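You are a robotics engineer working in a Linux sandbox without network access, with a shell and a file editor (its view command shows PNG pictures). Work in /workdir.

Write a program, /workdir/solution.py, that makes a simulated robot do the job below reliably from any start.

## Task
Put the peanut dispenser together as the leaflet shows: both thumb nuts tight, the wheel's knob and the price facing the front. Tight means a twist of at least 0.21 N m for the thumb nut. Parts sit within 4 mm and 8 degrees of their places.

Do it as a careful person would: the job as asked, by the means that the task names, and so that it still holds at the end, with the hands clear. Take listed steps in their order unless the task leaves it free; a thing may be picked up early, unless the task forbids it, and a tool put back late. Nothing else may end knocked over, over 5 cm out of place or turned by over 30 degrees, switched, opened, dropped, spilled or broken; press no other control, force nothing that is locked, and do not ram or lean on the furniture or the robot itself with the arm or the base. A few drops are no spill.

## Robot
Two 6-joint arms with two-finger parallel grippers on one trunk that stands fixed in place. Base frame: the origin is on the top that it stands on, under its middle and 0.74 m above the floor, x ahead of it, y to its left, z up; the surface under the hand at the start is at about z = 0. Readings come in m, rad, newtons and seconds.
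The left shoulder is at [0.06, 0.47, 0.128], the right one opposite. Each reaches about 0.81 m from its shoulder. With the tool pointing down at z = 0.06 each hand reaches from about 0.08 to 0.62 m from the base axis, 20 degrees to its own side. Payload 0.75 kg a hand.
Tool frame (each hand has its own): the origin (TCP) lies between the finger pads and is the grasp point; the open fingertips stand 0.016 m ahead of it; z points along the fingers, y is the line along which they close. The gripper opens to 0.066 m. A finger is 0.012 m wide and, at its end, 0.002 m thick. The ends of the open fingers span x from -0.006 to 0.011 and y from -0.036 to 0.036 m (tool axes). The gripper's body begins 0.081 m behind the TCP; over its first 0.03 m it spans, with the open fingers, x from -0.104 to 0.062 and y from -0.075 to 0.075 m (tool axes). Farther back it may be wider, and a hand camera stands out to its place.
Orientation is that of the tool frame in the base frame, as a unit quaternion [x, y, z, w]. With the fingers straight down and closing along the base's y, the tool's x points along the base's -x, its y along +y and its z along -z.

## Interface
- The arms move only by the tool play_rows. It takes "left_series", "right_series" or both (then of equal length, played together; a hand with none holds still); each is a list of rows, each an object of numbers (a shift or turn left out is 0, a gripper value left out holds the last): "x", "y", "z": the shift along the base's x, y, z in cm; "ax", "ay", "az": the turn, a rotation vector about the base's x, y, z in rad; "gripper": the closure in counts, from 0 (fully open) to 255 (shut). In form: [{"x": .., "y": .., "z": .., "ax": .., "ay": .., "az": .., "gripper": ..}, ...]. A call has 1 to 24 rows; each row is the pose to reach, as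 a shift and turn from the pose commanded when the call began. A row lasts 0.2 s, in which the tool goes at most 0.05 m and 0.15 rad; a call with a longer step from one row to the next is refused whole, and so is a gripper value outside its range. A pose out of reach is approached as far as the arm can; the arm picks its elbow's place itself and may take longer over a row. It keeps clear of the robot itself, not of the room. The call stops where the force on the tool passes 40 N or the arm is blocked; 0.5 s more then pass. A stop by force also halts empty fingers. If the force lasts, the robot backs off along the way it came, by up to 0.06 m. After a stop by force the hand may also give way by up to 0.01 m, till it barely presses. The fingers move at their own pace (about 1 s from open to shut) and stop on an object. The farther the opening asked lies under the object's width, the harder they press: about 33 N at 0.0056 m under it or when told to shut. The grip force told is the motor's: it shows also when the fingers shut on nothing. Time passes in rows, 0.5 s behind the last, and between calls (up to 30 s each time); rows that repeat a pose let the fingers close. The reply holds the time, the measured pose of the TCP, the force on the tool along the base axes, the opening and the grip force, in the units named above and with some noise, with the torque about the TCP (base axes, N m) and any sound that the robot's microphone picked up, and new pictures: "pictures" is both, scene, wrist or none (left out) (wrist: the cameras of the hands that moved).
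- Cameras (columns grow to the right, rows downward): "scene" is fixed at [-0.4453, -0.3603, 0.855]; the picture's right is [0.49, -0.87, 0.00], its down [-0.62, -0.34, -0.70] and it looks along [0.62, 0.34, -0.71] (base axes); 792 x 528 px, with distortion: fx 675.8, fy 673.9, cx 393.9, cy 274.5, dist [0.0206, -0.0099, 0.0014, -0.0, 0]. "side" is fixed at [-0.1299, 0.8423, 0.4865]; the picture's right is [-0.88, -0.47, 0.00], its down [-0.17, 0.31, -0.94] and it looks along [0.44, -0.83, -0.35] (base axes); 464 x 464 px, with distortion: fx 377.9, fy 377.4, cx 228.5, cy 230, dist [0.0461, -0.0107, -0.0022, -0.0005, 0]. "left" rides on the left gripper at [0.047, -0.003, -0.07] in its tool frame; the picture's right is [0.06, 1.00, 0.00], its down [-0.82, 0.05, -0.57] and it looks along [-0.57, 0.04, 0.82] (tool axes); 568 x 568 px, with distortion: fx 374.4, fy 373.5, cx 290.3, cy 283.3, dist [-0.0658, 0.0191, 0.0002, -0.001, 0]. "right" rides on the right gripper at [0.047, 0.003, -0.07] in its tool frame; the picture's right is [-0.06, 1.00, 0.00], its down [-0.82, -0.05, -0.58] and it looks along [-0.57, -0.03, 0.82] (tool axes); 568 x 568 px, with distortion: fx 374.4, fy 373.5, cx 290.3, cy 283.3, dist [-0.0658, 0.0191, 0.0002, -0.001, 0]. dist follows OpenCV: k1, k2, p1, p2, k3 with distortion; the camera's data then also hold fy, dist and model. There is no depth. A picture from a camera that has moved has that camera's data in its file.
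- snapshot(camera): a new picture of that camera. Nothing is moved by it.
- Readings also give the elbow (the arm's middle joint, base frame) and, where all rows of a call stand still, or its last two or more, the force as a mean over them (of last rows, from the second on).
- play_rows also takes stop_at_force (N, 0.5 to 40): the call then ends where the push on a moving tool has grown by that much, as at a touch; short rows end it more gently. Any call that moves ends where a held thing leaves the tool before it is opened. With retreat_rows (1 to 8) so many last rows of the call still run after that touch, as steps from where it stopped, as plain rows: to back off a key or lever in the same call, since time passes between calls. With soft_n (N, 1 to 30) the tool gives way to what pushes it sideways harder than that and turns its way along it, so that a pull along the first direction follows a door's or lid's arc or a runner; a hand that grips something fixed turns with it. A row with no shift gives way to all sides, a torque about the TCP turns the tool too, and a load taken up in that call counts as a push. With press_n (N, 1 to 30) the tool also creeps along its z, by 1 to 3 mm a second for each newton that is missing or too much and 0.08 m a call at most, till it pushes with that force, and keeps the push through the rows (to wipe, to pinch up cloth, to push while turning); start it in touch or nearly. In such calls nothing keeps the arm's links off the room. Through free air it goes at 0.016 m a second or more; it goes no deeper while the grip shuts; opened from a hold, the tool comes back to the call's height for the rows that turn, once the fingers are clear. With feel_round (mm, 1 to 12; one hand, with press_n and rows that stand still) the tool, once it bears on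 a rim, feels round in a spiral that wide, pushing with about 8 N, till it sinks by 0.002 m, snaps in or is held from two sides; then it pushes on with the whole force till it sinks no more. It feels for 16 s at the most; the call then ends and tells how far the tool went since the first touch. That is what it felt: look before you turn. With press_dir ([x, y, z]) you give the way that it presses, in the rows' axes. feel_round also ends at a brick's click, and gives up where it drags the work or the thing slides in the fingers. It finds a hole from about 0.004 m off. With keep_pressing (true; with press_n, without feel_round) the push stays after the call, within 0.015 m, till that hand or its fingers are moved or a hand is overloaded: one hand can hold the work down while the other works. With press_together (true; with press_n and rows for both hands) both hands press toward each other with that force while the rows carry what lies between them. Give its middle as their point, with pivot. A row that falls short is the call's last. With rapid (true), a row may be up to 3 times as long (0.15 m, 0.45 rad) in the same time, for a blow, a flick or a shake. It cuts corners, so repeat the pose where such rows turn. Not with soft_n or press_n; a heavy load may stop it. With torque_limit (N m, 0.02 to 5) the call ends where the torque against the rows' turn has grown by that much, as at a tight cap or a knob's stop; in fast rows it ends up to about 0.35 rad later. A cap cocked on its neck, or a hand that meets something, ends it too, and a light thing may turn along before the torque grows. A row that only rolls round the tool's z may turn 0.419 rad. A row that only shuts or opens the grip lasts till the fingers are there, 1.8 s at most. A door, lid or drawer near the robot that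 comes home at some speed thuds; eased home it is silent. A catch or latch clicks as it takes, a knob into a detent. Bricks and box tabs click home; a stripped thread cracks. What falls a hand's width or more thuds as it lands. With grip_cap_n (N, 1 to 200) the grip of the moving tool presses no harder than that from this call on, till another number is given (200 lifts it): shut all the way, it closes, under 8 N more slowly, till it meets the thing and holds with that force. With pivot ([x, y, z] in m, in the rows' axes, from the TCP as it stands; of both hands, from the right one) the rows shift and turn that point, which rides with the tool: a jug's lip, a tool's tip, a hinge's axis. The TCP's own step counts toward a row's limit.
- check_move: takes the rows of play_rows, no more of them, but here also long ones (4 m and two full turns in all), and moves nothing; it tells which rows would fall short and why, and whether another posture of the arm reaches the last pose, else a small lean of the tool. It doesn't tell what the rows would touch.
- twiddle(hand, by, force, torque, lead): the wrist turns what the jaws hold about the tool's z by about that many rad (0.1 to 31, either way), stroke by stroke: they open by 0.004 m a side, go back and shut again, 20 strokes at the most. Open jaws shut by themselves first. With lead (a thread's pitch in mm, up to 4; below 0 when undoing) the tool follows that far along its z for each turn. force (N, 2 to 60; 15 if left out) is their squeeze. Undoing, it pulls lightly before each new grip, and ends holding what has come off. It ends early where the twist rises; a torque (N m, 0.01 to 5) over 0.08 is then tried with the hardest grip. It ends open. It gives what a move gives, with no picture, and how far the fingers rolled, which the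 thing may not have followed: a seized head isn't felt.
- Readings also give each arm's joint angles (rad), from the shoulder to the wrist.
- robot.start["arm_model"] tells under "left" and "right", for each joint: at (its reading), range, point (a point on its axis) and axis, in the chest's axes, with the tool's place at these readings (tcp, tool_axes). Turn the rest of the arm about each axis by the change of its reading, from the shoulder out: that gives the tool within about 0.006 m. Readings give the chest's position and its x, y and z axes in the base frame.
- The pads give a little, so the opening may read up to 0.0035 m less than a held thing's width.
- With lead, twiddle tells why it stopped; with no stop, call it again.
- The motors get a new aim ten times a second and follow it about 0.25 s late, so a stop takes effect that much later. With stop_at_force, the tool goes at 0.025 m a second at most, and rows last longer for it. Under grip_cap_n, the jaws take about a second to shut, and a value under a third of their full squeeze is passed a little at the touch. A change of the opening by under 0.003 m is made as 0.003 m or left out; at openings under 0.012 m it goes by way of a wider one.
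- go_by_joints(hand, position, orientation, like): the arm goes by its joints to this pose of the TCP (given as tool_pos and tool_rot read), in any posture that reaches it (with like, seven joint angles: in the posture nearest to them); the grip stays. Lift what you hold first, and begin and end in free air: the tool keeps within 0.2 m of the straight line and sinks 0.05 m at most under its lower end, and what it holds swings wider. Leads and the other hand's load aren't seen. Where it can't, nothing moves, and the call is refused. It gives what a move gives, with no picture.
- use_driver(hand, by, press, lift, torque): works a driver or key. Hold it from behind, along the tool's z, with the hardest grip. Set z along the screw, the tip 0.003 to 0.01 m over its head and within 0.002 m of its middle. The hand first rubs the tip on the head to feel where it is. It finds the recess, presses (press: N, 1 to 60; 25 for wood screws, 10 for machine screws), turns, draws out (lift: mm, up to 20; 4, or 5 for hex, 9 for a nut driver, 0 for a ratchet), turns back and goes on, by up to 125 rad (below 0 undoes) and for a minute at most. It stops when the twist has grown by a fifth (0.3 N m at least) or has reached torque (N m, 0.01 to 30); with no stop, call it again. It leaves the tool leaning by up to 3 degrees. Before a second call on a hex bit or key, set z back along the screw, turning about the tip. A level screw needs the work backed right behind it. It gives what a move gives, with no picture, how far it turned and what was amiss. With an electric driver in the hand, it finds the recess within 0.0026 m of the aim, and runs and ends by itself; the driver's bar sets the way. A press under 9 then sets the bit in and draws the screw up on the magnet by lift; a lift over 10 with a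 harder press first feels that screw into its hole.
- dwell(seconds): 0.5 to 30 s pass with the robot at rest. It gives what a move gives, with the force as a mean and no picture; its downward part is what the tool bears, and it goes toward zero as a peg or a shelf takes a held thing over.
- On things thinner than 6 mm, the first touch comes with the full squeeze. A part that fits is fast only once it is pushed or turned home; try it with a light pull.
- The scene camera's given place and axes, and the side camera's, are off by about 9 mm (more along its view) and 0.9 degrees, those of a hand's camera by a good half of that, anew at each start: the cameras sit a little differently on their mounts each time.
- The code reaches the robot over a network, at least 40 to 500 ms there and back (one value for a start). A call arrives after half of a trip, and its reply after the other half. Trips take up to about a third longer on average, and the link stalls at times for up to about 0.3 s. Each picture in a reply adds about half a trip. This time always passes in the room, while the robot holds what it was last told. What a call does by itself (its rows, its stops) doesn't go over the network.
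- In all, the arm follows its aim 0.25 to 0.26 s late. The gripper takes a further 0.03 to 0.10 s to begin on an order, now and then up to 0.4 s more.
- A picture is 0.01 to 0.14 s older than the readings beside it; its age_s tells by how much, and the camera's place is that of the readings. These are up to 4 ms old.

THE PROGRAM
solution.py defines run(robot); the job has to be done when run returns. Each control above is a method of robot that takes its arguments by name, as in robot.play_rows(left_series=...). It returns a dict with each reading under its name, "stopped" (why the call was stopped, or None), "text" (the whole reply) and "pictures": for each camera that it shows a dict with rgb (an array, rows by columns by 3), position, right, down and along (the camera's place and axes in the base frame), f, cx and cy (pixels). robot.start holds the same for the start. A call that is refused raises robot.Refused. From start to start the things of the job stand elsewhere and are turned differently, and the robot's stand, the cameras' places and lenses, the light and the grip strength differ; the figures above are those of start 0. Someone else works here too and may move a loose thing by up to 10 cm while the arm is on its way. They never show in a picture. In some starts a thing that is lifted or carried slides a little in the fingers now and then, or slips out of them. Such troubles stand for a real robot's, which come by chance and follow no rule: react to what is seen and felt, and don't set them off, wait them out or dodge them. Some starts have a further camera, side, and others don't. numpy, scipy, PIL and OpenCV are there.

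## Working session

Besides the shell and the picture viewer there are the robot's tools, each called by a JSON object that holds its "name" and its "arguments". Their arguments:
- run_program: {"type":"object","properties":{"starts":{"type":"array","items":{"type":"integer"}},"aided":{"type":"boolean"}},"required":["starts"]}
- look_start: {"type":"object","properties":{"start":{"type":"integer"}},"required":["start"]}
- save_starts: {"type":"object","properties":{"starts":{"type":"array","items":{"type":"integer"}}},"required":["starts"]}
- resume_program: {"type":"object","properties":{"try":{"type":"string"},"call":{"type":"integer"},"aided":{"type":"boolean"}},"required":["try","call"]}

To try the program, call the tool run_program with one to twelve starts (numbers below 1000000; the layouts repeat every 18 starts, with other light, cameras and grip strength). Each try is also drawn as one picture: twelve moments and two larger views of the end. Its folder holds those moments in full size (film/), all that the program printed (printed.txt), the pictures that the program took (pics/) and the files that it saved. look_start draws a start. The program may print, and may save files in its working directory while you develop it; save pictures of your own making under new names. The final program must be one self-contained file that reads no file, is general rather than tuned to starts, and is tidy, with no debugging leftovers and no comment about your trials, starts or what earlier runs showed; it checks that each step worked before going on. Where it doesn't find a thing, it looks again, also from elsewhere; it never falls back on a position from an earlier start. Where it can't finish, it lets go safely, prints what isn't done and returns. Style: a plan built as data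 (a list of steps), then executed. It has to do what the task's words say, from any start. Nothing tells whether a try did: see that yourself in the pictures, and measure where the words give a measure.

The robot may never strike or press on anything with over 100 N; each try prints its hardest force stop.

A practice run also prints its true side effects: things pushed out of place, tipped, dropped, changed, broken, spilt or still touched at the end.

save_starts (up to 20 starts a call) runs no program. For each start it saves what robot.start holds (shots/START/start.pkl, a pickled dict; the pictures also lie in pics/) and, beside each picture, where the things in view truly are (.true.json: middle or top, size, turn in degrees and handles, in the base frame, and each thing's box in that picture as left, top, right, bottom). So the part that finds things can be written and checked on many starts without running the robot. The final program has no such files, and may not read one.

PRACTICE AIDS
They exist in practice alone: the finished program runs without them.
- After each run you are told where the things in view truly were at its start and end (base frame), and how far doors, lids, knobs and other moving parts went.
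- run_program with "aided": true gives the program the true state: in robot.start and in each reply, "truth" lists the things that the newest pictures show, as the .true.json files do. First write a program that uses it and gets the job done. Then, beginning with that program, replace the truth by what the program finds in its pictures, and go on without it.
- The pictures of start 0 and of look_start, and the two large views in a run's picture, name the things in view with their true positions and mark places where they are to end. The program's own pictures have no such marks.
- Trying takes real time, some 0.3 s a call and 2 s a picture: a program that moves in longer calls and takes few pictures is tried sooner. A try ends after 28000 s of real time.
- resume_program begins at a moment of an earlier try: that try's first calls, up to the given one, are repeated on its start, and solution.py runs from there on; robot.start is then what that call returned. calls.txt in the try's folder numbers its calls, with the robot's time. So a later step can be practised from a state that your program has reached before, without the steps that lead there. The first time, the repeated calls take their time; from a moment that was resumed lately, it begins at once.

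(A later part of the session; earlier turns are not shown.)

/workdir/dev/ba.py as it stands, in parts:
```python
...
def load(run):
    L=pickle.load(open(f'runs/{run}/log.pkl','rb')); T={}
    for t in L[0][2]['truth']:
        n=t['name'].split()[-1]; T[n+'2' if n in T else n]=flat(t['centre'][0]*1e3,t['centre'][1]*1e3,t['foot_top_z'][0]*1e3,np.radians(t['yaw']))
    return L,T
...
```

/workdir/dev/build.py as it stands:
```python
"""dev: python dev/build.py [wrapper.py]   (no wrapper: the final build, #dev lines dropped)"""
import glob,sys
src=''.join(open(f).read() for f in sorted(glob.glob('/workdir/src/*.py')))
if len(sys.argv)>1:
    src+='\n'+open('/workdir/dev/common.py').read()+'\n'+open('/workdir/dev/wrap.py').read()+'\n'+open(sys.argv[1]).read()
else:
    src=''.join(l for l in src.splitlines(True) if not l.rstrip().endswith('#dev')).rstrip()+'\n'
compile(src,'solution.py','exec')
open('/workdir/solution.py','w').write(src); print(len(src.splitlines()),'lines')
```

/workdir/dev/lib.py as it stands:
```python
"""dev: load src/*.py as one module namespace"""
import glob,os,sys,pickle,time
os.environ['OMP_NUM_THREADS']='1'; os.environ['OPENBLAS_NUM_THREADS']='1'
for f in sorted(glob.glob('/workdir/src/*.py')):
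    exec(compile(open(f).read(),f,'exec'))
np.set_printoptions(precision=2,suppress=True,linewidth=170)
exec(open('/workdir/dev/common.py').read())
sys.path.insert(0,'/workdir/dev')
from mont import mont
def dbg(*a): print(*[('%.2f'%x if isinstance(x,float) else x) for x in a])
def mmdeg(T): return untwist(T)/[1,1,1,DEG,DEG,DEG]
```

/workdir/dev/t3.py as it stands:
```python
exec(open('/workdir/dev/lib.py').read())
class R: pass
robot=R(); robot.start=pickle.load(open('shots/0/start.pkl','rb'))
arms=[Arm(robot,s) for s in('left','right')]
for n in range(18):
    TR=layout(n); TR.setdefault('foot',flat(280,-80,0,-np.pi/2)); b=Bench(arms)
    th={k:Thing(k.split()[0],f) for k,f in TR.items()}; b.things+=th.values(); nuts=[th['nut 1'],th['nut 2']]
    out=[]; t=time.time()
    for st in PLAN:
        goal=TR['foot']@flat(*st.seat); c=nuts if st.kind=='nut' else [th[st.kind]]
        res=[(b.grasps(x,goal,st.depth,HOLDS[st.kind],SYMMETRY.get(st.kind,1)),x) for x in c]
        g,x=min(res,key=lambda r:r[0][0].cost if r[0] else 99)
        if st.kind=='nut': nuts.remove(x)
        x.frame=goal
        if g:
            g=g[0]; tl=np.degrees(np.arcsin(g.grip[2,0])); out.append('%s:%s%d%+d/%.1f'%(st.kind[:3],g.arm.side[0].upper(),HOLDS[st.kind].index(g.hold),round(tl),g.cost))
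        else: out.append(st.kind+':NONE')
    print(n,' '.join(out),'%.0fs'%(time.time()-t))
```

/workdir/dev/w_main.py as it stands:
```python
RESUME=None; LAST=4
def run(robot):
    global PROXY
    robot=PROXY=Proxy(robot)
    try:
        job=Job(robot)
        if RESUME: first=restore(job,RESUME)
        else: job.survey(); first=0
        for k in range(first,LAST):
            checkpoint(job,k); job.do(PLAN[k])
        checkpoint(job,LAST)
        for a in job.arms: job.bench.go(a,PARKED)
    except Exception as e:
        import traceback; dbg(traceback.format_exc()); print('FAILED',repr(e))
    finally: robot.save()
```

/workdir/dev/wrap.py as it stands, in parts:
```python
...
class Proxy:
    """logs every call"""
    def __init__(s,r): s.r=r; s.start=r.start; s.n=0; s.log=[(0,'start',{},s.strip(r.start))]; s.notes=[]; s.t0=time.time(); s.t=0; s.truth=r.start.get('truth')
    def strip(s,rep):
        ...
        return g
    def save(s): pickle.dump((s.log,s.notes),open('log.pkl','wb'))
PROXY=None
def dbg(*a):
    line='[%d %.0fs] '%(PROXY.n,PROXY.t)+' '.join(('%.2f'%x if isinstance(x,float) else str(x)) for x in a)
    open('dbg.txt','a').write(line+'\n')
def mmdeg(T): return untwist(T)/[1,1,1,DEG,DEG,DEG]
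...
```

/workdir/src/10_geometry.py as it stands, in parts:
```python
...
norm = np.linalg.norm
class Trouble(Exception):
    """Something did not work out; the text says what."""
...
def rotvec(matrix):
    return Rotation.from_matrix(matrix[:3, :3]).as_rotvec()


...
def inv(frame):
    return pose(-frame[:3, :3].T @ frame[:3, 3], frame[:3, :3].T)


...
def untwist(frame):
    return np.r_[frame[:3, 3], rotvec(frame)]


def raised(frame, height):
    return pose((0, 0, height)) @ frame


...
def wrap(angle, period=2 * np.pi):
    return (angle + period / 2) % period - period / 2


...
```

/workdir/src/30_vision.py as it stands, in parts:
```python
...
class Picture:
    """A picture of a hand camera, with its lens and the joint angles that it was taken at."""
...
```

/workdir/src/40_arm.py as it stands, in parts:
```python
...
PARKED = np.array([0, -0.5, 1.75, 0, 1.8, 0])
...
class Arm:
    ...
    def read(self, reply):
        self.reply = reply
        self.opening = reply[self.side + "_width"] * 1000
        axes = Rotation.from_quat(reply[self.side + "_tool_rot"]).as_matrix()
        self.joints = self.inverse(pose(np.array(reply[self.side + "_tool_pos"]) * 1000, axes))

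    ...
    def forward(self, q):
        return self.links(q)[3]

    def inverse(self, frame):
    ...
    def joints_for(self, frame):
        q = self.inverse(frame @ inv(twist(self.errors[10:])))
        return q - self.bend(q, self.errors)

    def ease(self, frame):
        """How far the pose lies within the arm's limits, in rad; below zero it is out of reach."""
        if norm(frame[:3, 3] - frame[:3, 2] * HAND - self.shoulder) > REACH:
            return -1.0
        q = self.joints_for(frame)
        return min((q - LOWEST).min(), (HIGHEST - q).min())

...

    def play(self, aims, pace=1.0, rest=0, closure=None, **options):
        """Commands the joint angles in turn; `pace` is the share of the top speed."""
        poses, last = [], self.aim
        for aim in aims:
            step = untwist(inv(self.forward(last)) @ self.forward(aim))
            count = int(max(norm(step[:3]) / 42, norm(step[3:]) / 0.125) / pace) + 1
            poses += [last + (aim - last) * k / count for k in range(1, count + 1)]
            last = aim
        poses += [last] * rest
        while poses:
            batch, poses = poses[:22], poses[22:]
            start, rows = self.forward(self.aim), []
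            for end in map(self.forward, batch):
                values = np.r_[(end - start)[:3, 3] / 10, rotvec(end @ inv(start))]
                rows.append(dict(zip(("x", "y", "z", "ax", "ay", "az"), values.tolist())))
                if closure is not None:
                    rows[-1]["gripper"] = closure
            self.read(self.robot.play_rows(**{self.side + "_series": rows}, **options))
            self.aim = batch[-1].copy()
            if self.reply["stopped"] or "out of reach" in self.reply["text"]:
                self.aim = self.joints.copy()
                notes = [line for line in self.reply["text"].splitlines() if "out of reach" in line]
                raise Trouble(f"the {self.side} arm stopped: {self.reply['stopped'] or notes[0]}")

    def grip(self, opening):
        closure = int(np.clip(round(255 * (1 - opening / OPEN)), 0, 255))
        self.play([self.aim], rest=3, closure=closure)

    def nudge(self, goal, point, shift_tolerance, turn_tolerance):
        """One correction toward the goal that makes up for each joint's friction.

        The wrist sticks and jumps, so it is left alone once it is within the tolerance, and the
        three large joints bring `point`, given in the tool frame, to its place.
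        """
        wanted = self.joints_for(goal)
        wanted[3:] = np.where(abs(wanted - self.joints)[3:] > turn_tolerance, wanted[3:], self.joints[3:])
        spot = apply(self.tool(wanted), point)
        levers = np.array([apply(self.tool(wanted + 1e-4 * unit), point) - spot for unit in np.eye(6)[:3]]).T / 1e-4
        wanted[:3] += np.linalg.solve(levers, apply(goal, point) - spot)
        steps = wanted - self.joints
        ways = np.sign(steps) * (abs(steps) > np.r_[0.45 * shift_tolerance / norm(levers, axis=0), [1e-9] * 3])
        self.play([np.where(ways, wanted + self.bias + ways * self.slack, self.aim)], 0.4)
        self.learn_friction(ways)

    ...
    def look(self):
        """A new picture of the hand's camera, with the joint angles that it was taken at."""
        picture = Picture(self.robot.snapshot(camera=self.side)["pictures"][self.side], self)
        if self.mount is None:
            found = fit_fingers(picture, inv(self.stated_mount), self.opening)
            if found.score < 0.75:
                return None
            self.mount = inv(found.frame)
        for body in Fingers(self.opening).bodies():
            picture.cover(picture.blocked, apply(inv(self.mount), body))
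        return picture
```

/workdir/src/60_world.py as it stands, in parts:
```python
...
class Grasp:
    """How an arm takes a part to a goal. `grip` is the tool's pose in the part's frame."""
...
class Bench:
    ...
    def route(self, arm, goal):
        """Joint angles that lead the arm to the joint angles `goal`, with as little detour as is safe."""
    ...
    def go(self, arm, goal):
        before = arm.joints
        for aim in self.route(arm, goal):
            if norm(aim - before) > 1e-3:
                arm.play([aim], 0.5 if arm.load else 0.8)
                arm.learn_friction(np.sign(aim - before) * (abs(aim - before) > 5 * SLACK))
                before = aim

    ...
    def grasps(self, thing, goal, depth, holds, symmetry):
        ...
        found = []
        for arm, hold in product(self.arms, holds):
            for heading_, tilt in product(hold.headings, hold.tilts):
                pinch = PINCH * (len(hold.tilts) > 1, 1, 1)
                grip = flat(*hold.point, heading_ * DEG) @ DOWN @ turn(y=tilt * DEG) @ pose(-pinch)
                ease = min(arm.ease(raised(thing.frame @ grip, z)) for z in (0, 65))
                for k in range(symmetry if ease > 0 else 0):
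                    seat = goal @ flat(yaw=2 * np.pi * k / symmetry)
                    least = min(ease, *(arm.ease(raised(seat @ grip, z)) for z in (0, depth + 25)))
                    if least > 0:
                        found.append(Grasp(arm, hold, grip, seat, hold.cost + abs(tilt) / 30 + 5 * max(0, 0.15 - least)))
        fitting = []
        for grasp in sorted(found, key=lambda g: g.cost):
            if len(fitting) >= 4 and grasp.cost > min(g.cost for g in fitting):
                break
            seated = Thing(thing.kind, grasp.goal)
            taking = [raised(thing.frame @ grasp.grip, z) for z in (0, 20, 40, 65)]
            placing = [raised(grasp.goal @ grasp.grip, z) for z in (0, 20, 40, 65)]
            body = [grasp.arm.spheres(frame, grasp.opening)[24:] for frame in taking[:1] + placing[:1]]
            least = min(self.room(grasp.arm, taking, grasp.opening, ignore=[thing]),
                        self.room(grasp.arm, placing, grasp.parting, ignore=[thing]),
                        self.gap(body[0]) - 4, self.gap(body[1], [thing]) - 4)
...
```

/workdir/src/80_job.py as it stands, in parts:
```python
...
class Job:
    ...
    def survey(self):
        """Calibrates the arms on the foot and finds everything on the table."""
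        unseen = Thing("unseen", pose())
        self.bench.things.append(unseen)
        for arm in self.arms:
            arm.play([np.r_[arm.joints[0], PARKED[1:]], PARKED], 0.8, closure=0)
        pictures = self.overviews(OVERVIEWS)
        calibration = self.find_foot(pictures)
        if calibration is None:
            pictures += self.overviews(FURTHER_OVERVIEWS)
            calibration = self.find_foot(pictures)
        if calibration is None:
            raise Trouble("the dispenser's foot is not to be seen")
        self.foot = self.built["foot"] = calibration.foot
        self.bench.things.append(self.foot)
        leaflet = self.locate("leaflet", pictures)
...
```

```bash
cd /workdir && python - <<'E'
import re
p='src/40_arm.py'; s=open(p).read()
old=s[s.index('    def play(self'):s.index('    def grip(self')]
new='''    def play(self, aims, pace=1.0, rest=0, closure=None, **options):
        """Commands the joint angles in turn; `pace` is the share of the top speed."""
        path = [self.aim]
        for aim in aims:
            frames = [self.forward(q) for q in np.linspace(path[-1], aim, 7)]
            steps = [untwist(inv(a) @ b) for a, b in zip(frames, frames[1:])]
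            count = int(6 * max(max(norm(step[:3]) / 44, norm(step[3:]) / 0.13) for step in steps) / pace) + 1
            path += list(np.linspace(path[-1], aim, count + 1)[1:])
        path = path[1:] + [path[-1]] * rest
        while path:
            batch, path = path[:24], path[24:]
            start, rows = self.forward(self.aim), []
            for end in map(self.forward, batch):
                values = np.r_[(end - start)[:3, 3] / 10, rotvec(end @ inv(start))]
                rows.append(dict(zip(("x", "y", "z", "ax", "ay", "az"), values.tolist())))
                if closure is not None:
                    rows[-1]["gripper"] = closure
            before = self.joints  #dev
            self.read(self.robot.play_rows(**{self.side + "_series": rows}, **options))
            record(self, before, batch)  #dev
            self.aim = batch[-1].copy()
            if self.reply["stopped"] or "out of reach" in self.reply["text"]:
                self.aim = self.joints.copy()
                notes = [line for line in self.reply["text"].splitlines() if "out of reach" in line]
                raise Trouble(f"the {self.side} arm stopped: {self.reply['stopped'] or notes[0]}")

    def anchor(self, q):
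        """Commands a pose near the present one outright, since rows only count from the last command."""
        frame = self.forward(q)
        self.read(self.robot.go_by_joints(hand=self.side, position=(frame[:3, 3] / 1000).tolist(),
                                          orientation=Rotation.from_matrix(frame[:3, :3]).as_quat().tolist(),
                                          like=self.reply[self.side + "_joint angles"]))
        dbg("anchor", (q - self.joints) * 1000, self.reply["text"].splitlines()[0])  #dev
        self.aim = q.copy()

'''
s=s.replace(old,new)
s=s.replace('''        self.play([np.where(ways, wanted + self.bias + ways * self.slack, self.aim)], 0.4)
''','''        taut = np.where(ways, self.joints + self.bias + ways * self.slack, self.aim)
        self.play([taut, taut + steps * abs(ways)], 0.4, rest=1)
''')
s=s.replace('''        picture = Picture(self.robot.snapshot(camera=self.side)["pictures"][self.side], self)
''','''        picture = Picture(self.robot.snapshot(camera=self.side)["pictures"][self.side], self)
        dbg("      crept", mmdeg(inv(self.forward(self.joints)) @ picture.stated @ inv(self.stated_mount)))  #dev
        picture.joints = self.joints = self.inverse(picture.stated @ inv(self.stated_mount))
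''')
open(p,'w').write(s)
p='src/80_job.py'; s=open(p).read()
s=s.replace('''            arm.play([np.r_[arm.joints[0], PARKED[1:]], PARKED], 0.8, closure=0)
''','''            arm.play([np.r_[arm.joints[0], PARKED[1:]], PARKED], 0.8, closure=0)
            arm.anchor(PARKED)
''')
open(p,'w').write(s)
p='src/60_world.py'; s=open(p).read()
s=s.replace('''        for aim in self.route(arm, goal):
            if norm(aim - before) > 1e-3:
                arm.play([aim], 0.5 if arm.load else 0.8)
''','''        for aim in self.route(arm, goal):
            if norm(aim - before) > 1e-3:
                arm.play([aim], 0.5 if arm.load else 0.8, rest=3 if np.array_equal(aim, goal) else 0)
''')
s=s.replace('''                    least = min(ease, *(arm.ease(raised(seat @ grip, z)) for z in (0, depth + 25)))
                    if least > 0:
                        found.append(Grasp(arm, hold, grip, seat, hold.cost + abs(tilt) / 30 + 5 * max(0, 0.15 - least)))
''','''                    least = min(ease, *(arm.ease(raised(seat @ grip, z)) for z in (0, depth + 25)))
                    if least > 0:
                        stretch = max(0, 1.15 - arm.joints_for(raised(seat @ grip, depth))[2])
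                        cost = hold.cost + abs(tilt) / 30 + 5 * max(0, 0.15 - least) + 3 * stretch
                        found.append(Grasp(arm, hold, grip, seat, cost))
''')
open(p,'w').write(s)
p='dev/wrap.py'; s=open(p).read()
s=s.replace("s.notes=[];","s.notes=[]; s.moves=[];")
s=s.replace("    def save(s): pickle.dump((s.log,s.notes),open('log.pkl','wb'))","    def save(s): pickle.dump((s.log,s.notes),open('log.pkl','wb')); pickle.dump(s.moves,open('moves.pkl','wb'))")
s+='''def record(arm,before,batch): PROXY.moves.append((PROXY.n,arm.side,before,arm.aim.copy(),np.array(batch),arm.joints,arm.load.kind if arm.load else None,arm.reply[arm.side+'_contact_force']))
'''
open(p,'w').write(s)
E
python dev/t3.py
```

```text
0 dis:R0+10/0.7 cup:R0+0/0.0 bri:L0-30/1.0 nut:R0+0/0.8 nut:R0+0/0.5 spo:R0+10/0.8 hou:R0+0/0.0 whe:R0+20/0.9 hop:R0-10/0.3 lid:R0+10/0.6 pla:L0+30/1.1 2s
1 dis:L0+10/1.0 cup:R0+0/0.0 bri:L0+20/0.7 nut:L0+0/0.8 nut:R0+0/0.5 spo:R0+10/0.8 hou:R0+10/0.6 whe:R0+0/1.7 hop:R0-30/1.0 lid:R0+30/1.1 pla:L0+30/1.1 2s
2 dis:L0+10/1.5 cup:R0+0/0.0 bri:L0+30/1.0 nut:R0+0/0.8 nut:R0+0/0.5 spo:R0+0/0.4 hou:R0+0/0.0 whe:R0-20/0.7 hop:R0-10/0.3 lid:R0+10/0.6 pla:L0+30/1.1 2s
3 dis:R0+10/0.7 cup:R0+0/0.0 bri:L0-30/1.0 nut:R0+0/0.8 nut:R0+0/0.5 spo:R0+0/0.4 hou:R0+0/0.0 whe:R0-20/0.7 hop:R0-10/0.3 lid:R0+10/0.6 pla:L0+30/1.1 2s
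4 dis:L0+10/1.5 cup:R0+0/0.0 bri:L0+30/1.0 nut:R0+0/0.8 nut:R0+0/0.5 spo:R0+0/0.4 hou:R0+0/0.0 whe:R0-20/0.7 hop:R0-10/0.3 lid:R0+10/0.6 pla:L0+30/1.1 3s
5 dis:L0+10/1.0 cup:L0+20/0.7 bri:L0+20/0.7 nut:L0+0/0.8 nut:R0+0/0.5 spo:R0+10/0.8 hou:R0+10/0.6 whe:R0-20/0.7 hop:R0-30/1.0 lid:R0-30/1.3 pla:L0+30/1.1 2s
6 dis:L0+10/1.5 cup:R0+0/0.0 bri:L0-30/1.0 nut:R0+0/0.8 nut:R0+0/0.5 spo:R0+0/0.4 hou:R0+0/0.0 whe:R0-10/0.7 hop:R0-10/0.3 lid:R0+10/0.6 pla:L0+30/1.1 3s
7 dis:R0+10/0.7 cup:R0+0/0.0 bri:L0+20/0.7 nut:L0+0/0.8 nut:R0+0/0.5 spo:R0+10/0.8 hou:R0-10/0.6 whe:R0+20/0.7 hop:R0+30/1.0 lid:R0+30/1.2 pla:L0+30/1.1 1s
8 dis:L0+10/0.7 cup:L0-10/0.3 bri:L0+10/0.6 nut:L0+0/0.5 nut:R0+0/0.5 spo:R0+0/0.8 hou:R0+0/0.1 whe:R0-20/0.7 hop:R0+20/0.7 lid:R0-30/1.0 pla:L0+30/1.1 1s
9 dis:L0+10/1.0 cup:L0+20/0.7 bri:L0+20/0.7 nut:L0+0/0.8 nut:NONE spo:R0+10/0.8 hou:R0-20/0.7 whe:R0+20/0.7 hop:R0+30/1.0 lid:R0+30/1.1 pla:L0+30/1.1 2s
10 dis:L0+10/1.0 cup:R0+10/0.3 bri:L0+20/0.7 nut:L0+0/0.8 nut:R0+0/0.5 spo:R0+10/0.8 hou:R0+10/0.6 whe:R0+20/0.7 hop:R0-30/1.0 lid:R0-30/1.0 pla:L0+30/1.1 2s
11 dish:NONE cup:L0+20/1.4 bri:L0+30/1.2 nut:R0+0/1.4 nut:R0+0/0.5 spo:R0+0/0.4 hou:R0+0/0.0 whe:R0-30/1.0 hop:R0-20/0.7 lid:R0-20/0.7 pla:L0+30/1.1 2s
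12 dis:L0+10/1.5 cup:R0+0/0.0 bri:L0+30/1.0 nut:R0+0/0.8 nut:R0+0/0.5 spo:R0+0/0.4 hou:R0+0/0.0 whe:R0-20/0.7 hop:R0-10/0.3 lid:R0+10/0.6 pla:L0+30/1.1 3s
13 dis:L0+10/0.7 cup:L0+0/0.0 bri:L0+0/0.0 nut:L0+0/0.5 nut:R0+0/1.7 spo:L0+20/1.2 hou:R1+30/1.5 wheel:NONE hop:R0+40/1.9 lid:R0-40/2.1 pla:L0+30/1.1 2s
14 dis:L0+10/1.5 cup:R0+0/0.0 bri:L0-30/1.0 nut:R0+0/0.8 nut:R0+0/0.5 spo:R0+0/0.4 hou:R0+0/0.1 wheel:NONE hop:R0-10/0.3 lid:R0+10/0.6 pla:L0+30/1.1 3s
15 dis:L0+10/1.0 cup:R0+0/0.0 bri:L0+20/0.7 nut:L0+0/0.8 nut:R0+0/0.5 spo:R0+10/0.8 hou:R0+10/0.6 whe:R0+0/2.3 hop:R0+30/1.0 lid:R0-30/1.0 pla:L0+30/1.1 2s
16 dis:R0+10/0.7 cup:R0+0/0.0 bri:L0+30/1.0 nut:R0+0/0.8 nut:R0+0/0.5 spo:R0+0/0.4 hou:R0+0/0.0 whe:R0-20/0.7 hop:R0-10/0.3 lid:R0+10/0.6 pla:L0+30/1.3 3s
17 dis:L0+10/1.5 cup:R0+0/0.0 bri:L0-30/1.0 nut:R0+0/0.8 nut:R0+0/0.5 spo:R0+0/0.4 hou:R0+0/0.0 whe:R0-20/0.7 hop:R0-10/0.3 lid:R0+10/0.6 pla:L0+30/1.1 3s
```

```bash
cd /workdir && python dev/build.py dev/w_main.py
```

```text
1413 lines
```

{"name": "run_program", "arguments": {"starts": [2,3,8]}}

```text
start 2: the program ran to its end; ended at 442 s after 252 calls; force stops 0; side effects: nut bridge is still touched; picture: runs/008_start2/film.png
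truly, at the start (base frame, m): catch dish middle [0.373, 0.137, 0.009], turned 62.0 degrees; measuring cup middle [0.176, -0.228, 0.02], turned -8.0 degrees; dispenser bridge middle [0.207, 0.197, 0.022], turned -86.0 degrees; price plate middle [0.277, 0.202, 0.03], turned -86.0 degrees; dispenser spout middle [0.495, -0.169, 0.021], turned -108.0 degrees; wheel housing middle [0.159, -0.349, 0.025], turned -160.0 degrees; paddle wheel middle [0.267, -0.267, 0.017], turned -104.0 degrees; clear hopper middle [0.34, -0.401, 0.054], turned 112.0 degrees; hopper lid middle [0.213, -0.526, 0.017], turned -106.0 degrees; thumb nut middle [0.098, -0.009, 0.008], turned -58.0 degrees; thumb nut middle [0.178, -0.093, 0.008], turned 2.0 degrees; peanut case middle [0.555, -0.41, 0.065], turned -95.0 degrees; drying board middle [0.229, 0.198, 0.009], turned -86.0 degrees; dispenser leaflet middle [0.595, 0.152, 0.133], turned -87.0 degrees; dispenser foot middle [0.28, -0.08, 0.054], turned -90.0 degrees
truly, at the end (base frame, m): catch dish middle [0.29, -0.079, 0.023], turned 90.0 degrees; measuring cup middle [0.29, -0.078, 0.038], turned -95.0 degrees; dispenser bridge middle [0.29, -0.08, 0.1], turned 91.0 degrees; price plate middle [0.277, 0.202, 0.03], turned -86.0 degrees; dispenser spout middle [0.495, -0.169, 0.021], turned -108.0 degrees; wheel housing middle [0.159, -0.349, 0.025], turned -160.0 degrees; paddle wheel middle [0.267, -0.267, 0.017], turned -104.0 degrees; clear hopper middle [0.34, -0.401, 0.054], turned 112.0 degrees; hopper lid middle [0.213, -0.526, 0.017], turned -106.0 degrees; thumb nut middle [0.098, -0.009, 0.008], turned -58.0 degrees; thumb nut middle [0.178, -0.093, 0.008], turned 2.0 degrees; dispenser foot middle [0.28, -0.08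, 0.054], turned -90.0 degrees; drying board middle [0.229, 0.198, 0.009], turned -86.0 degrees; dispenser leaflet middle [0.595, 0.152, 0.133], turned -87.0 degrees; peanut case middle [0.555, -0.41, 0.065], turned -95.0 degrees
FAILED Trouble('the bridge does not go in')

start 3: the program ran to its end; ended at 570 s after 256 calls; force stops 0; side effects: none; picture: runs/008_start3/film.png
truly, at the start (base frame, m): catch dish middle [0.088, 0.106, 0.009], turned -54.0 degrees; measuring cup middle [0.021, -0.231, 0.02], turned -41.0 degrees; dispenser bridge middle [0.27, 0.176, 0.022], turned -83.0 degrees; price plate middle [0.339, 0.185, 0.03], turned -83.0 degrees; dispenser spout middle [0.368, -0.265, 0.021], turned -107.0 degrees; wheel housing middle [0.48, -0.188, 0.025], turned -117.0 degrees; paddle wheel middle [0.266, -0.253, 0.017], turned 43.0 degrees; clear hopper middle [0.393, -0.417, 0.054], turned -89.0 degrees; hopper lid middle [0.228, -0.388, 0.017], turned -59.0 degrees; thumb nut middle [0.111, -0.007, 0.008], turned -45.0 degrees; thumb nut middle [0.113, -0.144, 0.008], turned 13.0 degrees; dispenser leaflet middle [0.528, 0.246, 0.133], turned -77.0 degrees; peanut case middle [0.555, -0.41, 0.065], turned -95.0 degrees; drying board middle [0.292, 0.179, 0.009], turned -83.0 degrees
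truly, at the end (base frame, m): catch dish middle [0.29, -0.079, 0.023], turned 90.0 degrees; measuring cup middle [0.29, -0.077, 0.038], turned -130.0 degrees; dispenser bridge middle [0.29, -0.08, 0.092], turned -91.0 degrees; price plate middle [0.339, 0.185, 0.03], turned -83.0 degrees; dispenser spout middle [0.368, -0.265, 0.021], turned -107.0 degrees; wheel housing middle [0.48, -0.188, 0.025], turned -117.0 degrees; paddle wheel middle [0.266, -0.253, 0.017], turned 43.0 degrees; clear hopper middle [0.393, -0.417, 0.054], turned -89.0 degrees; hopper lid middle [0.228, -0.388, 0.017], turned -59.0 degrees; thumb nut middle [0.29, -0.01, 0.109], turned -75.0 degrees; thumb nut middle [0.113, -0.144, 0.008], turned 13.0 degrees; peanut case middle [0.555, -0.41, 0.065], turned -95.0 degrees; dispenser leaflet middle [0.528, 0.246, 0.133], turned -77.0 degrees; drying board middle [0.292, 0.179, 0.009], turned -83.0 degrees

start 8: the program ran to its end; ended at 592 s after 263 calls; force stops 0; side effects: none; picture: runs/008_start8/film.png
truly, at the start (base frame, m): catch dish middle [0.117, 0.192, 0.009], turned 79.0 degrees; measuring cup middle [0.358, 0.137, 0.02], turned 169.0 degrees; dispenser bridge middle [0.218, 0.198, 0.022], turned -90.0 degrees; price plate middle [0.288, 0.198, 0.03], turned -90.0 degrees; dispenser spout middle [0.42, -0.029, 0.021], turned 127.0 degrees; wheel housing middle [0.141, -0.224, 0.025], turned 49.0 degrees; paddle wheel middle [0.283, -0.18, 0.017], turned -85.0 degrees; clear hopper middle [0.394, -0.258, 0.054], turned -98.0 degrees; hopper lid middle [0.271, -0.412, 0.017], turned -158.0 degrees; thumb nut middle [0.109, 0.001, 0.008], turned -108.0 degrees; thumb nut middle [0.166,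 -0.122, 0.008], turned -165.0 degrees; dispenser foot middle [0.28, -0.03, 0.054], turned -90.0 degrees; drying board middle [0.241, 0.198, 0.009], turned -90.0 degrees; peanut case middle [0.555, -0.36, 0.065], turned -95.0 degrees; dispenser leaflet middle [0.579, 0.24, 0.133], turned -91.0 degrees
truly, at the end (base frame, m): catch dish middle [0.289, -0.029, 0.023], turned 90.0 degrees; measuring cup middle [0.289, -0.028, 0.038], turned 105.0 degrees; dispenser bridge middle [0.29, -0.03, 0.092], turned -90.0 degrees; price plate middle [0.288, 0.198, 0.03], turned -90.0 degrees; dispenser spout middle [0.42, -0.029, 0.021], turned 127.0 degrees; wheel housing middle [0.141, -0.224, 0.025], turned 49.0 degrees; paddle wheel middle [0.283, -0.18, 0.017], turned -85.0 degrees; clear hopper middle [0.394, -0.258, 0.054], turned -98.0 degrees; hopper lid middle [0.271, -0.412, 0.017], turned -158.0 degrees; thumb nut middle [0.29, 0.04, 0.11], turned 136.0 degrees; thumb nut middle [0.166, -0.122, 0.008], turned -165.0 degrees; peanut case middle [0.555, -0.36, 0.065], turned -95.0 degrees; drying board middle [0.241, 0.198, 0.009], turned -90.0 degrees; dispenser leaflet middle [0.579, 0.24, 0.133], turned -91.0 degrees
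```

```bash
cd /workdir && grep -v "candidate\|found\|foot view" runs/008_start3/dbg.txt | cut -c1-200 | sed -n 1,400p | grep -v "settle\|crept" | cut -c1-330; grep crept runs/008_start3/dbg.txt | awk 'NR%5==0' | cut -c1-100
```

```text
[2 3s] anchor [  1.94 -10.9   -1.21  -0.08   0.55  -0.08] time_s: 2.6
[4 5s] anchor [ 0.33 -2.26 -1.54 -1.91 -1.76 -4.19] time_s: 4.8
[50 102s] foot [276.53 -80.31] -89.81 errors [ 0.21  0.15 -0.3  -0.3   1.15  0.99 -0.09  0.03  0.23  0.31  0.77  0.34  0.3   0.52  0.55  0.22  0.71  0.38 -0.47 -2.02  0.39 -0.87 -0.34  0.66 -0.24  0.0
  0.06 -0.2   1.15 -0.23 -0.26  0.2  -0.09]
[50 102s] plate {-1: [np.float64(0.3828125), np.float64(0.4525806451612904), np.float64(0.5255474452554745), np.float64(0.47107438016528924)], 1: []}
[50 102s] CHECKPOINT 0 call 50 real 104s cpu 22s
[50 102s] STEP dish right tilt 10.00 0.73
[54 128s] take dish 0.70 [ 0.44  0.12 -0.62 -0.25 -0.17 -0.01]
[66 144s] gripped 56.80 32.80 [-0.02 -0.05  0.51  0.17  0.17 -0.01]
[72 160s] in hand [-0.94  0.04  0.05 -0.42  0.   -0.1 ] [0.03 0.03 0.06 0.18 0.09 0.04]
[72 160s] group 0.85 363 [ 0.08 -0.04  0.15 -0.    0.24  0.03] [0.13 0.04 0.07]
[72 160s] aim dish 0.51 736 0.85
[74 162s] in hand [0.01 0.01 0.02 0.17 0.03 0.02] [0.03 0.03 0.06 0.18 0.09 0.04]
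[74 162s] group 0.84 276 [-0.02 -0.04  0.42 -0.02  0.14 -0.01] [0.13 0.09 0.16]
[74 162s] aim dish 0.51 736 0.84
[89 180s]       lower 3.75 [-0.05  0.46 -0.4 ] [-3.9, -7.9, 0.7] [ -0.26 -20.44  -6.3    1.67  -2.9   -4.83]
[90 181s]       lower 0.50 [-0.06  0.21 -3.58] [-4.7, -9.1, 4.9] [ -0.37 -15.68  -6.62   1.67  -2.9   -4.83]
[91 182s]       lower 0.50 [-0.84 -0.04 -3.63] [-7.1, -13.5, 9.7] [ -0.62 -11.39  -6.02   1.67  -2.9   -4.83]
[92 183s]       lower 0.50 [-0.78  0.04 -3.54] [-8.1, -14.0, 16.1] [ 0.65 -7.66 -4.54  1.67 -2.9  -4.83]
[92 183s] blocked
[95 186s] in hand [ 0.08 -0.01 -0.06 -0.02 -0.4   0.03] [0.03 0.03 0.06 0.18 0.09 0.04]
[95 186s] group 0.86 277 [ 0.09  0.21  0.3  -0.06  0.24  0.02] [0.13 0.09 0.16]
[95 186s] aim dish 0.53 734 0.86
[104 197s]       lower 3.75 [ 0.02  0.08 -1.02] [-3.5, -8.5, 1.0] [  0.96 -17.38 -14.04  -1.81  -0.01  -4.83]
[105 198s]       lower 3.75 [ 0.05 -0.24 -0.94] [-4.0, -7.0, -0.2] [  0.96 -15.6  -14.99  -1.81  -0.01  -4.83]
[106 199s]       lower 0.50 [-0.27 -0.46  0.19] [-3.9, -5.8, 1.4] [  1.85 -17.56 -11.96  -1.81  -0.01  -4.83]
[112 206s] placed dish 0.73 [-0.63  0.84 -0.02  0.3  -0.25  0.04]
[112 206s] CHECKPOINT 1 call 112 real 188s cpu 24s
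[112 206s] STEP cup right tilt 0.00 0.00
[114 211s] take cup 0.66 [-0.34  4.7  -1.32 -0.28 -0.54 -2.13]
[124 224s] gripped 43.20 32.70 [-0.41 -0.37 -0.12  0.19 -0.14  0.04]
[129 234s] in hand [-2.48  0.1   2.32  0.11 -0.66 -0.07] [0.06 0.06 0.08 0.13 0.09 0.49]
[129 234s] group 0.71 726 [-0.17  0.15  0.38  0.05  0.21  0.04] [0.05 0.03 0.08]
[129 234s] aim cup 0.62 114 0.71
[134 239s] in hand [ 0.68 -0.08 -0.62  0.01 -1.24 -0.13] [0.05 0.06 0.08 0.13 0.09 0.47]
[134 239s] group 0.66 884 [-0.35  0.2   0.51  0.09  0.19  0.09] [0.04 0.03 0.07]
[134 239s] aim cup 0.80 114 0.66
[141 248s]       lower 13.25 [0.6  0.69 0.43] [-3.3, -5.8, 0.1] [ -0.78 -16.52 -10.38   0.84   2.98  -2.84]
[142 249s]       lower 9.00 [0.02 0.18 1.27] [-5.3, -9.7, -0.6] [ -0.61 -18.09 -10.57   0.84   2.98  -2.84]
[143 250s]       lower 4.75 [-0.66  0.04 -1.58] [6.3, 10.1, -1.6] [ -0.61 -15.47 -11.42   0.84   3.87  -2.84]
[144 251s]       lower 4.75 [-0.44  0.47  0.23] [-2.5, -4.7, 0.6] [  0.56 -15.53 -11.42   0.84   3.87  -2.84]
[145 252s]       lower 0.50 [-0.32  0.21  0.35] [-3.4, -5.5, 1.5] [  0.46 -16.29 -10.93   0.84   3.87  -2.84]
[151 260s] placed cup 0.79 [-1.38 -0.85 -2.48 -1.4  -0.39 -0.79]
[151 260s] CHECKPOINT 2 call 151 real 234s cpu 25s
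[151 260s] STEP bridge left tilt 20.00 1.09
[154 270s] take bridge 0.70 [ 0.34 -0.27  0.14 -0.28 -0.25 -0.11]
[159 276s] gripped 58.80 33.10 [ 0.44 -0.14 -0.29 -0.1  -0.19  0.03]
[164 285s] in hand [ 0.12  0.14  1.87 -0.08 -0.26 -0.01] [0.03 0.02 0.08 0.22 0.09 0.04]
[164 285s] group 0.73 821 [-0.54  0.29  0.25  0.07 -0.12 -0.  ] [0.08 0.06 0.19]
[164 285s] aim bridge 0.68 517 0.73
[177 300s] in hand [0.09 0.01 0.05 0.02 0.43 0.03] [0.03 0.02 0.08 0.21 0.09 0.04]
[177 300s] group 0.75 485 [-0.62  0.19  0.36  0.03 -0.17  0.02] [0.07 0.06 0.16]
[177 300s] aim bridge 0.70 516 0.75
[192 318s]       lower 18.10 [-0.13 -0.41 -2.2 ] [-2.8, 5.4, 0.2] [ -1.1  -19.59 -10.88  -4.89  -9.33   0.59]
[193 319s]       lower 18.10 [0.71 0.26 1.6 ] [-3.3, 7.0, -0.1] [ -0.48 -20.11 -13.16  -4.89  -9.33   0.59]
[194 320s]       lower 13.70 [0.31 0.21 1.53] [-6.9, 13.9, -2.8] [  0.62 -22.58 -11.19  -4.89  -9.33   0.59]
[195 321s]       lower 9.30 [-0.48  2.47 -2.68] [6.2, -14.7, 2.2] [  0.62 -24.7   -3.    -4.89 -11.03   0.59]
[196 322s]       lower 9.30 [0.19 0.6  1.31] [7.4, -17.9, 0.2] [  0.32 -23.41  -8.89  -4.89 -11.03   0.59]
[197 324s]       lower 4.90 [ 0.51  0.4  -1.17] [1.0, -4.1, 3.6] [  1.77 -19.83 -13.6   -4.89 -11.03   0.59]
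[198 325s]       lower 4.90 [1.29 0.32 1.33] [-4.7, 8.2, -0.2] [  2.83 -21.95 -12.02  -4.89 -11.03   0.59]
[199 326s]       lower 0.50 [-0.37  0.44 -2.69] [-2.4, 2.8, 1.2] [  2.1  -20.18 -10.51  -4.89 -11.03   0.59]
[200 327s]       lower 0.50 [0.47 0.33 1.13] [-1.7, 3.9, 4.7] [  2.74 -22.09  -9.09  -4.89 -11.03   0.59]
[206 335s] placed bridge 0.75 [-1.21  0.1  -0.74 -0.14 -0.14  0.21]
[206 335s] CHECKPOINT 3 call 206 real 301s cpu 26s
[206 335s] STEP left nut right tilt 0.00 0.72
[211 349s] take nut 0.73 [ 0.49 -0.23 -0.68  0.03 -0.7   0.32]
[220 362s] gripped 26.90 33.40 [-0.43 -0.51 -0.53 -0.27  0.1   0.63]
[225 368s] in hand [-2.83 -0.16  0.01 -0.05 -1.44 -0.13] [0.13 0.11 0.18 0.38 0.34 0.57]
[225 368s] group 0.63 550 [ 0.2  -0.18 -0.29 -0.03  0.58  0.15] [0.07 0.07 0.12]
[225 368s] aim nut 0.58 70 0.63
[228 371s] in hand [-0.04 -0.03  0.04 -0.17 -0.07 -0.16] [0.13 0.11 0.18 0.38 0.34 0.57]
[228 371s] group 0.63 513 [ 0.09 -0.13 -0.17 -0.16  0.12  0.16] [0.06 0.06 0.12]
[228 371s] aim nut 0.61 70 0.63
[243 390s]       lower 10.00 [-0.17 -0.31 -1.74] [-4.4, -7.5, -1.0] [ -0.53 -18.48 -11.81  -0.64  -4.01  -0.57]
[244 391s]       lower 10.00 [-0.68  0.03 -0.6 ] [-1.4, -2.7, 1.0] [ -0.53 -18.47 -10.63  -0.64  -4.01  -0.57]
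[245 417s] twiddle [287.67 -11.52 125.17] ['time_s: 417.3', 'fingers rolled: 2.147', 'strokes: 5', 'stopped: the arm has no room for the strokes']
[246 446s] twiddle [287.72 -11.92 126.9 ] ['time_s: 446.0', 'fingers rolled: 0.541', 'strokes: 3', 'stopped: the arm has no room for the strokes']
[247 506s] twiddle [288.23 -11.12 117.25] ['time_s: 505.8', 'fingers rolled: 6.248', 'strokes: 7']
[248 556s] twiddle [287.56 -13.68 107.73] ['time_s: 556.1', 'fingers rolled: 4.241', 'strokes: 7', 'stopped: the arm has no room for the strokes']
[254 564s] placed nut 0.71 [ 1.32 -0.36  4.97  0.54 -2.21  0.  ]
[254 564s] CHECKPOINT 4 call 254 real 511s cpu 28s
[15 25s]       crept [-0.44 -0.17 -0.34 -0.08 -0.16 -0.12]
[25 39s]       crept [ 0.33 -0.1  -0.23  0.01 -0.09 -0.  ]
[36 69s]       crept [-0.44  0.13 -0.64 -0.05 -0.17 -0.02]
[50 102s]       crept [ 0.15 -0.37 -0.12 -0.04  0.14 -0.06]
[112 206s]       crept [-0.75 -0.36 -0.13  0.   -0.18 -0.07]
[154 270s]       crept [-0.83 -0.43 -0.39 -0.02  0.   -0.04]
[225 368s]       crept [ 0.26  0.17 -0.39 -0.02 -0.09 -0.04]
```

```bash
cd /workdir && grep crept runs/008_start3/dbg.txt | tail -22 | cut -c1-100; sed -n '/^\[72 /,/^\[112 /p' runs/008_start3/dbg.txt | cut -c1-200
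```

```text
[40 80s]       crept [-0.1  -0.15 -0.   -0.01 -0.02 -0.03]
[42 84s]       crept [ 0.22 -0.12  0.03 -0.1   0.14  0.03]
[44 86s]       crept [ 0.04  0.09  0.15 -0.   -0.02  0.1 ]
[47 94s]       crept [-0.63 -0.4  -0.2  -0.12  0.11  0.04]
[50 102s]       crept [ 0.15 -0.37 -0.12 -0.04  0.14 -0.06]
[54 128s]       crept [ 0.72 -0.58 -0.42 -0.03 -0.01 -0.08]
[72 160s]       crept [-0.52 -0.08 -0.3  -0.03 -0.06  0.03]
[74 162s]       crept [-0.57  0.04 -0.52  0.01 -0.13 -0.1 ]
[95 186s]       crept [-0.67 -0.41 -0.21 -0.   -0.05 -0.05]
[112 206s]       crept [-0.75 -0.36 -0.13  0.   -0.18 -0.07]
[114 211s]       crept [ 0.58 -0.27 -0.21 -0.1  -0.03  0.05]
[129 234s]       crept [ 0.68 -1.19 -0.2   0.06 -0.07 -0.14]
[134 239s]       crept [ 0.66 -1.19  0.1   0.15 -0.1  -0.1 ]
[151 260s]       crept [ 0.88 -0.97 -0.33  0.01 -0.11 -0.07]
[154 270s]       crept [-0.83 -0.43 -0.39 -0.02  0.   -0.04]
[164 285s]       crept [-0.67 -0.38 -0.27 -0.07  0.01  0.02]
[177 300s]       crept [-0.71 -0.56 -0.47 -0.06  0.04 -0.01]
[206 335s]       crept [-0.59 -0.45 -0.12 -0.08  0.03  0.  ]
[211 349s]       crept [-0.04  0.25 -0.27 -0.03 -0.13 -0.04]
[225 368s]       crept [ 0.26  0.17 -0.39 -0.02 -0.09 -0.04]
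[228 371s]       crept [ 0.05  0.12 -0.21  0.03 -0.04  0.01]
[254 564s]       crept [ 0.57 -1.11 -0.06  0.01 -0.05 -0.05]
[72 160s]       crept [-0.52 -0.08 -0.3  -0.03 -0.06  0.03]
[72 160s] in hand [-0.94  0.04  0.05 -0.42  0.   -0.1 ] [0.03 0.03 0.06 0.18 0.09 0.04]
[72 160s] group 0.85 363 [ 0.08 -0.04  0.15 -0.    0.24  0.03] [0.13 0.04 0.07]
[72 160s] aim dish 0.51 736 0.85
[72 160s]       settle [  1.35   0.47 -16.96] [ -0.49  10.09  41.18  -4.67 -69.81   8.87] [ -0.48 -19.41  -5.21   1.67  -2.39  -2.82] [ 2.68 14.68  1.5   3.43  1.89  4.15]
[73 162s]       settle [ 0.19 -0.03  1.07] [ 1.99 -3.1   1.56 -4.92 -0.85 -3.36] [ -0.65 -21.32  -4.4    1.67  -2.9   -4.83] [ 2.79 13.4   2.05  3.43  2.23  2.8 ]
[74 162s]       crept [-0.57  0.04 -0.52  0.01 -0.13 -0.1 ]
[74 162s] in hand [0.01 0.01 0.02 0.17 0.03 0.02] [0.03 0.03 0.06 0.18 0.09 0.04]
[74 162s] group 0.84 276 [-0.02 -0.04  0.42 -0.02  0.14 -0.01] [0.13 0.09 0.16]
[74 162s] aim dish 0.51 736 0.84
[74 162s]       settle [ 0.15 -0.58 -1.57] [ 0.72  2.2   2.31 -3.37 -2.37 -2.45] [ -0.65 -21.32  -4.4    1.67  -2.9   -4.83] [ 2.79 13.4   2.05  3.43  2.23  2.8 ]
[75 163s]       settle [-0.04  1.   -0.05] [ 2.28  2.79 -4.49 -2.31  1.8  -3.12] [ -0.26 -18.95  -4.4    1.67  -2.9   -4.83] [ 2.53 14.99  2.05  3.43  2.23  2.8 ]
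[76 164s]       settle [-0.06  0.85  0.36] [ 1.92  3.24 -6.55 -1.7   5.3  -3.72] [  0.19 -17.6   -7.49   1.67  -2.9   -4.83] [ 2.84 15.89  4.11  3.43  2.23  2.8 ]
[77 165s]       settle [0.27 0.78 1.16] [ 1.57  1.16 -5.99 -2.49  5.   -5.19] [  0.59 -18.59  -8.5    1.67  -2.9   -4.83] [ 3.1  15.23  4.78  3.43  2.23  2.8 ]
[78 167s]       settle [0.9  0.07 0.38] [ 0.41  1.65 -3.87 -4.24  3.03 -0.09] [  0.59 -19.2   -8.41   1.67  -2.9   -4.83] [ 3.1  15.63  4.72  3.43  2.23  2.8 ]
[79 168s]       settle [-0.7  -0.02 -0.59] [ 3.67  3.4  -2.88 -4.7   4.74  0.51] [  1.54 -19.2   -8.74   1.67  -2.9   -4.83] [ 2.47 15.63  4.94  3.43  2.23  2.8 ]
[80 169s]       settle [0.91 0.57 0.78] [ 1.03  2.43 -6.67 -4.43  4.94 -3.74] [  0.77 -19.27 -10.51   1.67  -2.9   -4.83] [ 1.95 15.59  3.76  3.43  2.23  2.8 ]
[81 170s]       settle [0.83 0.27 1.15] [ 0.52 -2.32 -0.31 -3.83 -1.1  -4.36] [ -0.24 -19.27  -8.35   1.67  -2.9   -4.83] [ 2.62 15.59  2.32  3.43  2.23  2.8 ]
[82 171s]       settle [-0.3 -0.5 -0.2] [ 3.31 -2.2   4.88 -6.76 -3.21 -0.58] [  0.63 -20.3   -5.35   1.67  -2.9   -4.83] [ 2.04 16.27  1.5   3.43  2.23  2.8 ]
[83 172s]       settle [-0.76 -0.77 -1.39] [ 3.33  0.72  4.47 -5.49 -1.93 -0.95] [  0.63 -18.92  -4.41   1.67  -2.9   -4.83] [ 2.04 15.35  2.12  3.43  2.23  2.8 ]
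[84 174s]       settle [-0.65 -0.79  1.01] [ 3.19 -2.22  0.93 -5.58  4.62 -2.54] [  0.95 -19.71  -4.94   1.67  -2.9   -4.83] [ 2.26 14.83  1.77  3.43  2.23  2.8 ]
[85 175s]       settle [ 0.84 -0.45 -0.93] [-0.99  2.79 -1.07 -2.23  0.29 -7.73] [ -1.72 -19.54  -3.42   1.67  -2.9   -4.83] [ 1.2  14.72  2.79  3.43  2.23  2.8 ]
[86 176s]       settle [1.34 0.56 1.72] [-0.46 -4.73  1.27 -3.3  -4.7  -5.49] [ -2.67 -22.51  -2.56   1.67  -2.9   -4.83] [ 1.83 12.74  2.21  3.43  2.23  2.8 ]
[87 177s]       settle [-0.56  0.47  1.35] [ 3.27 -4.21  2.26 -3.46 -1.72 -1.73] [ -1.61 -23.6   -3.6    1.67  -2.9   -4.83] [ 1.2  13.47  2.91  3.43  2.23  2.8 ]
[89 180s]       lower 3.75 [-0.05  0.46 -0.4 ] [-3.9, -7.9, 0.7] [ -0.26 -20.44  -6.3    1.67  -2.9   -4.83]
[90 181s]       lower 0.50 [-0.06  0.21 -3.58] [-4.7, -9.1, 4.9] [ -0.37 -15.68  -6.62   1.67  -2.9   -4.83]
[91 182s]       lower 0.50 [-0.84 -0.04 -3.63] [-7.1, -13.5, 9.7] [ -0.62 -11.39  -6.02   1.67  -2.9   -4.83]
[92 183s]       lower 0.50 [-0.78  0.04 -3.54] [-8.1, -14.0, 16.1] [ 0.65 -7.66 -4.54  1.67 -2.9  -4.83]
[92 183s] blocked
[92 183s]       settle [-0.78  0.04  5.46] [  1.46 -16.9    8.35   0.28  -2.88  -6.64] [ -0.49 -23.02  -2.9    1.67  -2.9   -4.83] [ 1.95 13.09  3.38  3.43  2.23  2.8 ]
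[93 185s]       settle [-0.26 -1.39 -0.38] [ 0.86  2.81 -2.26 -3.49  8.43 -0.29] [  0.1  -20.44  -5.68   1.67  -2.9   -4.83] [ 2.34 11.37  1.53  3.43  2.23  2.8 ]
[94 186s]       settle [ 0.08 -0.31 -0.58] [ 1.95  3.73 -3.46 -4.9   4.81 -3.03] [  0.24 -18.25  -7.84   1.67  -0.01  -4.83] [ 2.24 12.83  2.97  3.43  4.15  2.8 ]
[95 186s]       crept [-0.67 -0.41 -0.21 -0.   -0.05 -0.05]
[95 186s] in hand [ 0.08 -0.01 -0.06 -0.02 -0.4   0.03] [0.03 0.03 0.06 0.18 0.09 0.04]
[95 186s] group 0.86 277 [ 0.09  0.21  0.3  -0.06  0.24  0.02] [0.13 0.09 0.16]
[95 186s] aim dish 0.53 734 0.86
[95 186s]       settle [-0.1  -1.13 -3.4 ] [ 2.71  9.02 -1.68 -7.57  3.48 -1.53] [  0.24 -18.25  -7.84   1.67  -0.01  -4.83] [ 2.24 12.83  2.97  3.43  4.15  2.8 ]
[96 187s]       settle [1.19 1.22 1.1 ] [ 1.5   1.28 -6.26 -5.22  1.71 -4.4 ] [ -1.07 -18.64 -10.05   1.67  -0.01  -4.83] [ 3.12 12.57  1.5   3.43  4.15  2.8 ]
[97 188s]       settle [-0.16  1.21  0.62] [ 4.74  0.18 -2.46 -6.53 -0.29  2.14] [  0.24 -18.64 -10.8    1.67  -0.01  -4.83] [ 2.24 12.57  2.    3.43  4.15  2.8 ]
[98 190s]       settle [-0.53 -0.15 -0.05] [ 4.68 -1.47  3.2  -7.88 -1.79  2.56] [  1.15 -18.64  -8.61   1.67  -0.01  -4.83] [ 2.85 12.57  1.5   3.43  4.15  2.8 ]
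[99 191s]       settle [ 0.27 -0.55 -0.14] [ 2.91 -1.21  3.11 -8.33 -2.   -1.9 ] [  0.62 -18.89  -7.81   1.67  -0.01  -4.83] [ 2.5  12.73  2.03  3.43  4.15  2.8 ]
[100 192s]       settle [-0.01 -0.47 -0.46] [ 2.33  0.    2.17 -5.81 -1.01 -3.28] [  2.01 -18.89  -7.51  -1.81  -0.01  -4.83] [ 3.42 12.73  2.23  5.76  4.15  2.8 ]
[101 193s]       settle [-0.49  0.56  1.08] [ 2.41 -0.75 -2.46 -1.65  3.15 -1.78] [  1.77 -19.08 -10.3   -1.81  -0.01  -4.83] [ 3.58 12.6   1.5   5.76  4.15  2.8 ]
[102 194s]       settle [0.75 1.28 0.62] [-0.48  0.13 -3.09  0.76 -2.17 -2.55] [  0.96 -20.02 -10.3   -1.81  -0.01  -4.83] [ 3.04 13.22  1.5   5.76  4.15  2.8 ]
[103 196s]       settle [0.12 0.04 0.76] [-0.56  0.23 -3.    0.93  3.97  0.08] [  0.96 -19.21 -13.16  -1.81  -0.01  -4.83] [ 3.04 13.77  3.41  5.76  4.15  2.8 ]
[104 197s]       lower 3.75 [ 0.02  0.08 -1.02] [-3.5, -8.5, 1.0] [  0.96 -17.38 -14.04  -1.81  -0.01  -4.83]
[105 198s]       lower 3.75 [ 0.05 -0.24 -0.94] [-4.0, -7.0, -0.2] [  0.96 -15.6  -14.99  -1.81  -0.01  -4.83]
[106 199s]       lower 0.50 [-0.27 -0.46  0.19] [-3.9, -5.8, 1.4] [  1.85 -17.56 -11.96  -1.81  -0.01  -4.83]
[112 206s]       crept [-0.75 -0.36 -0.13  0.   -0.18 -0.07]
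```

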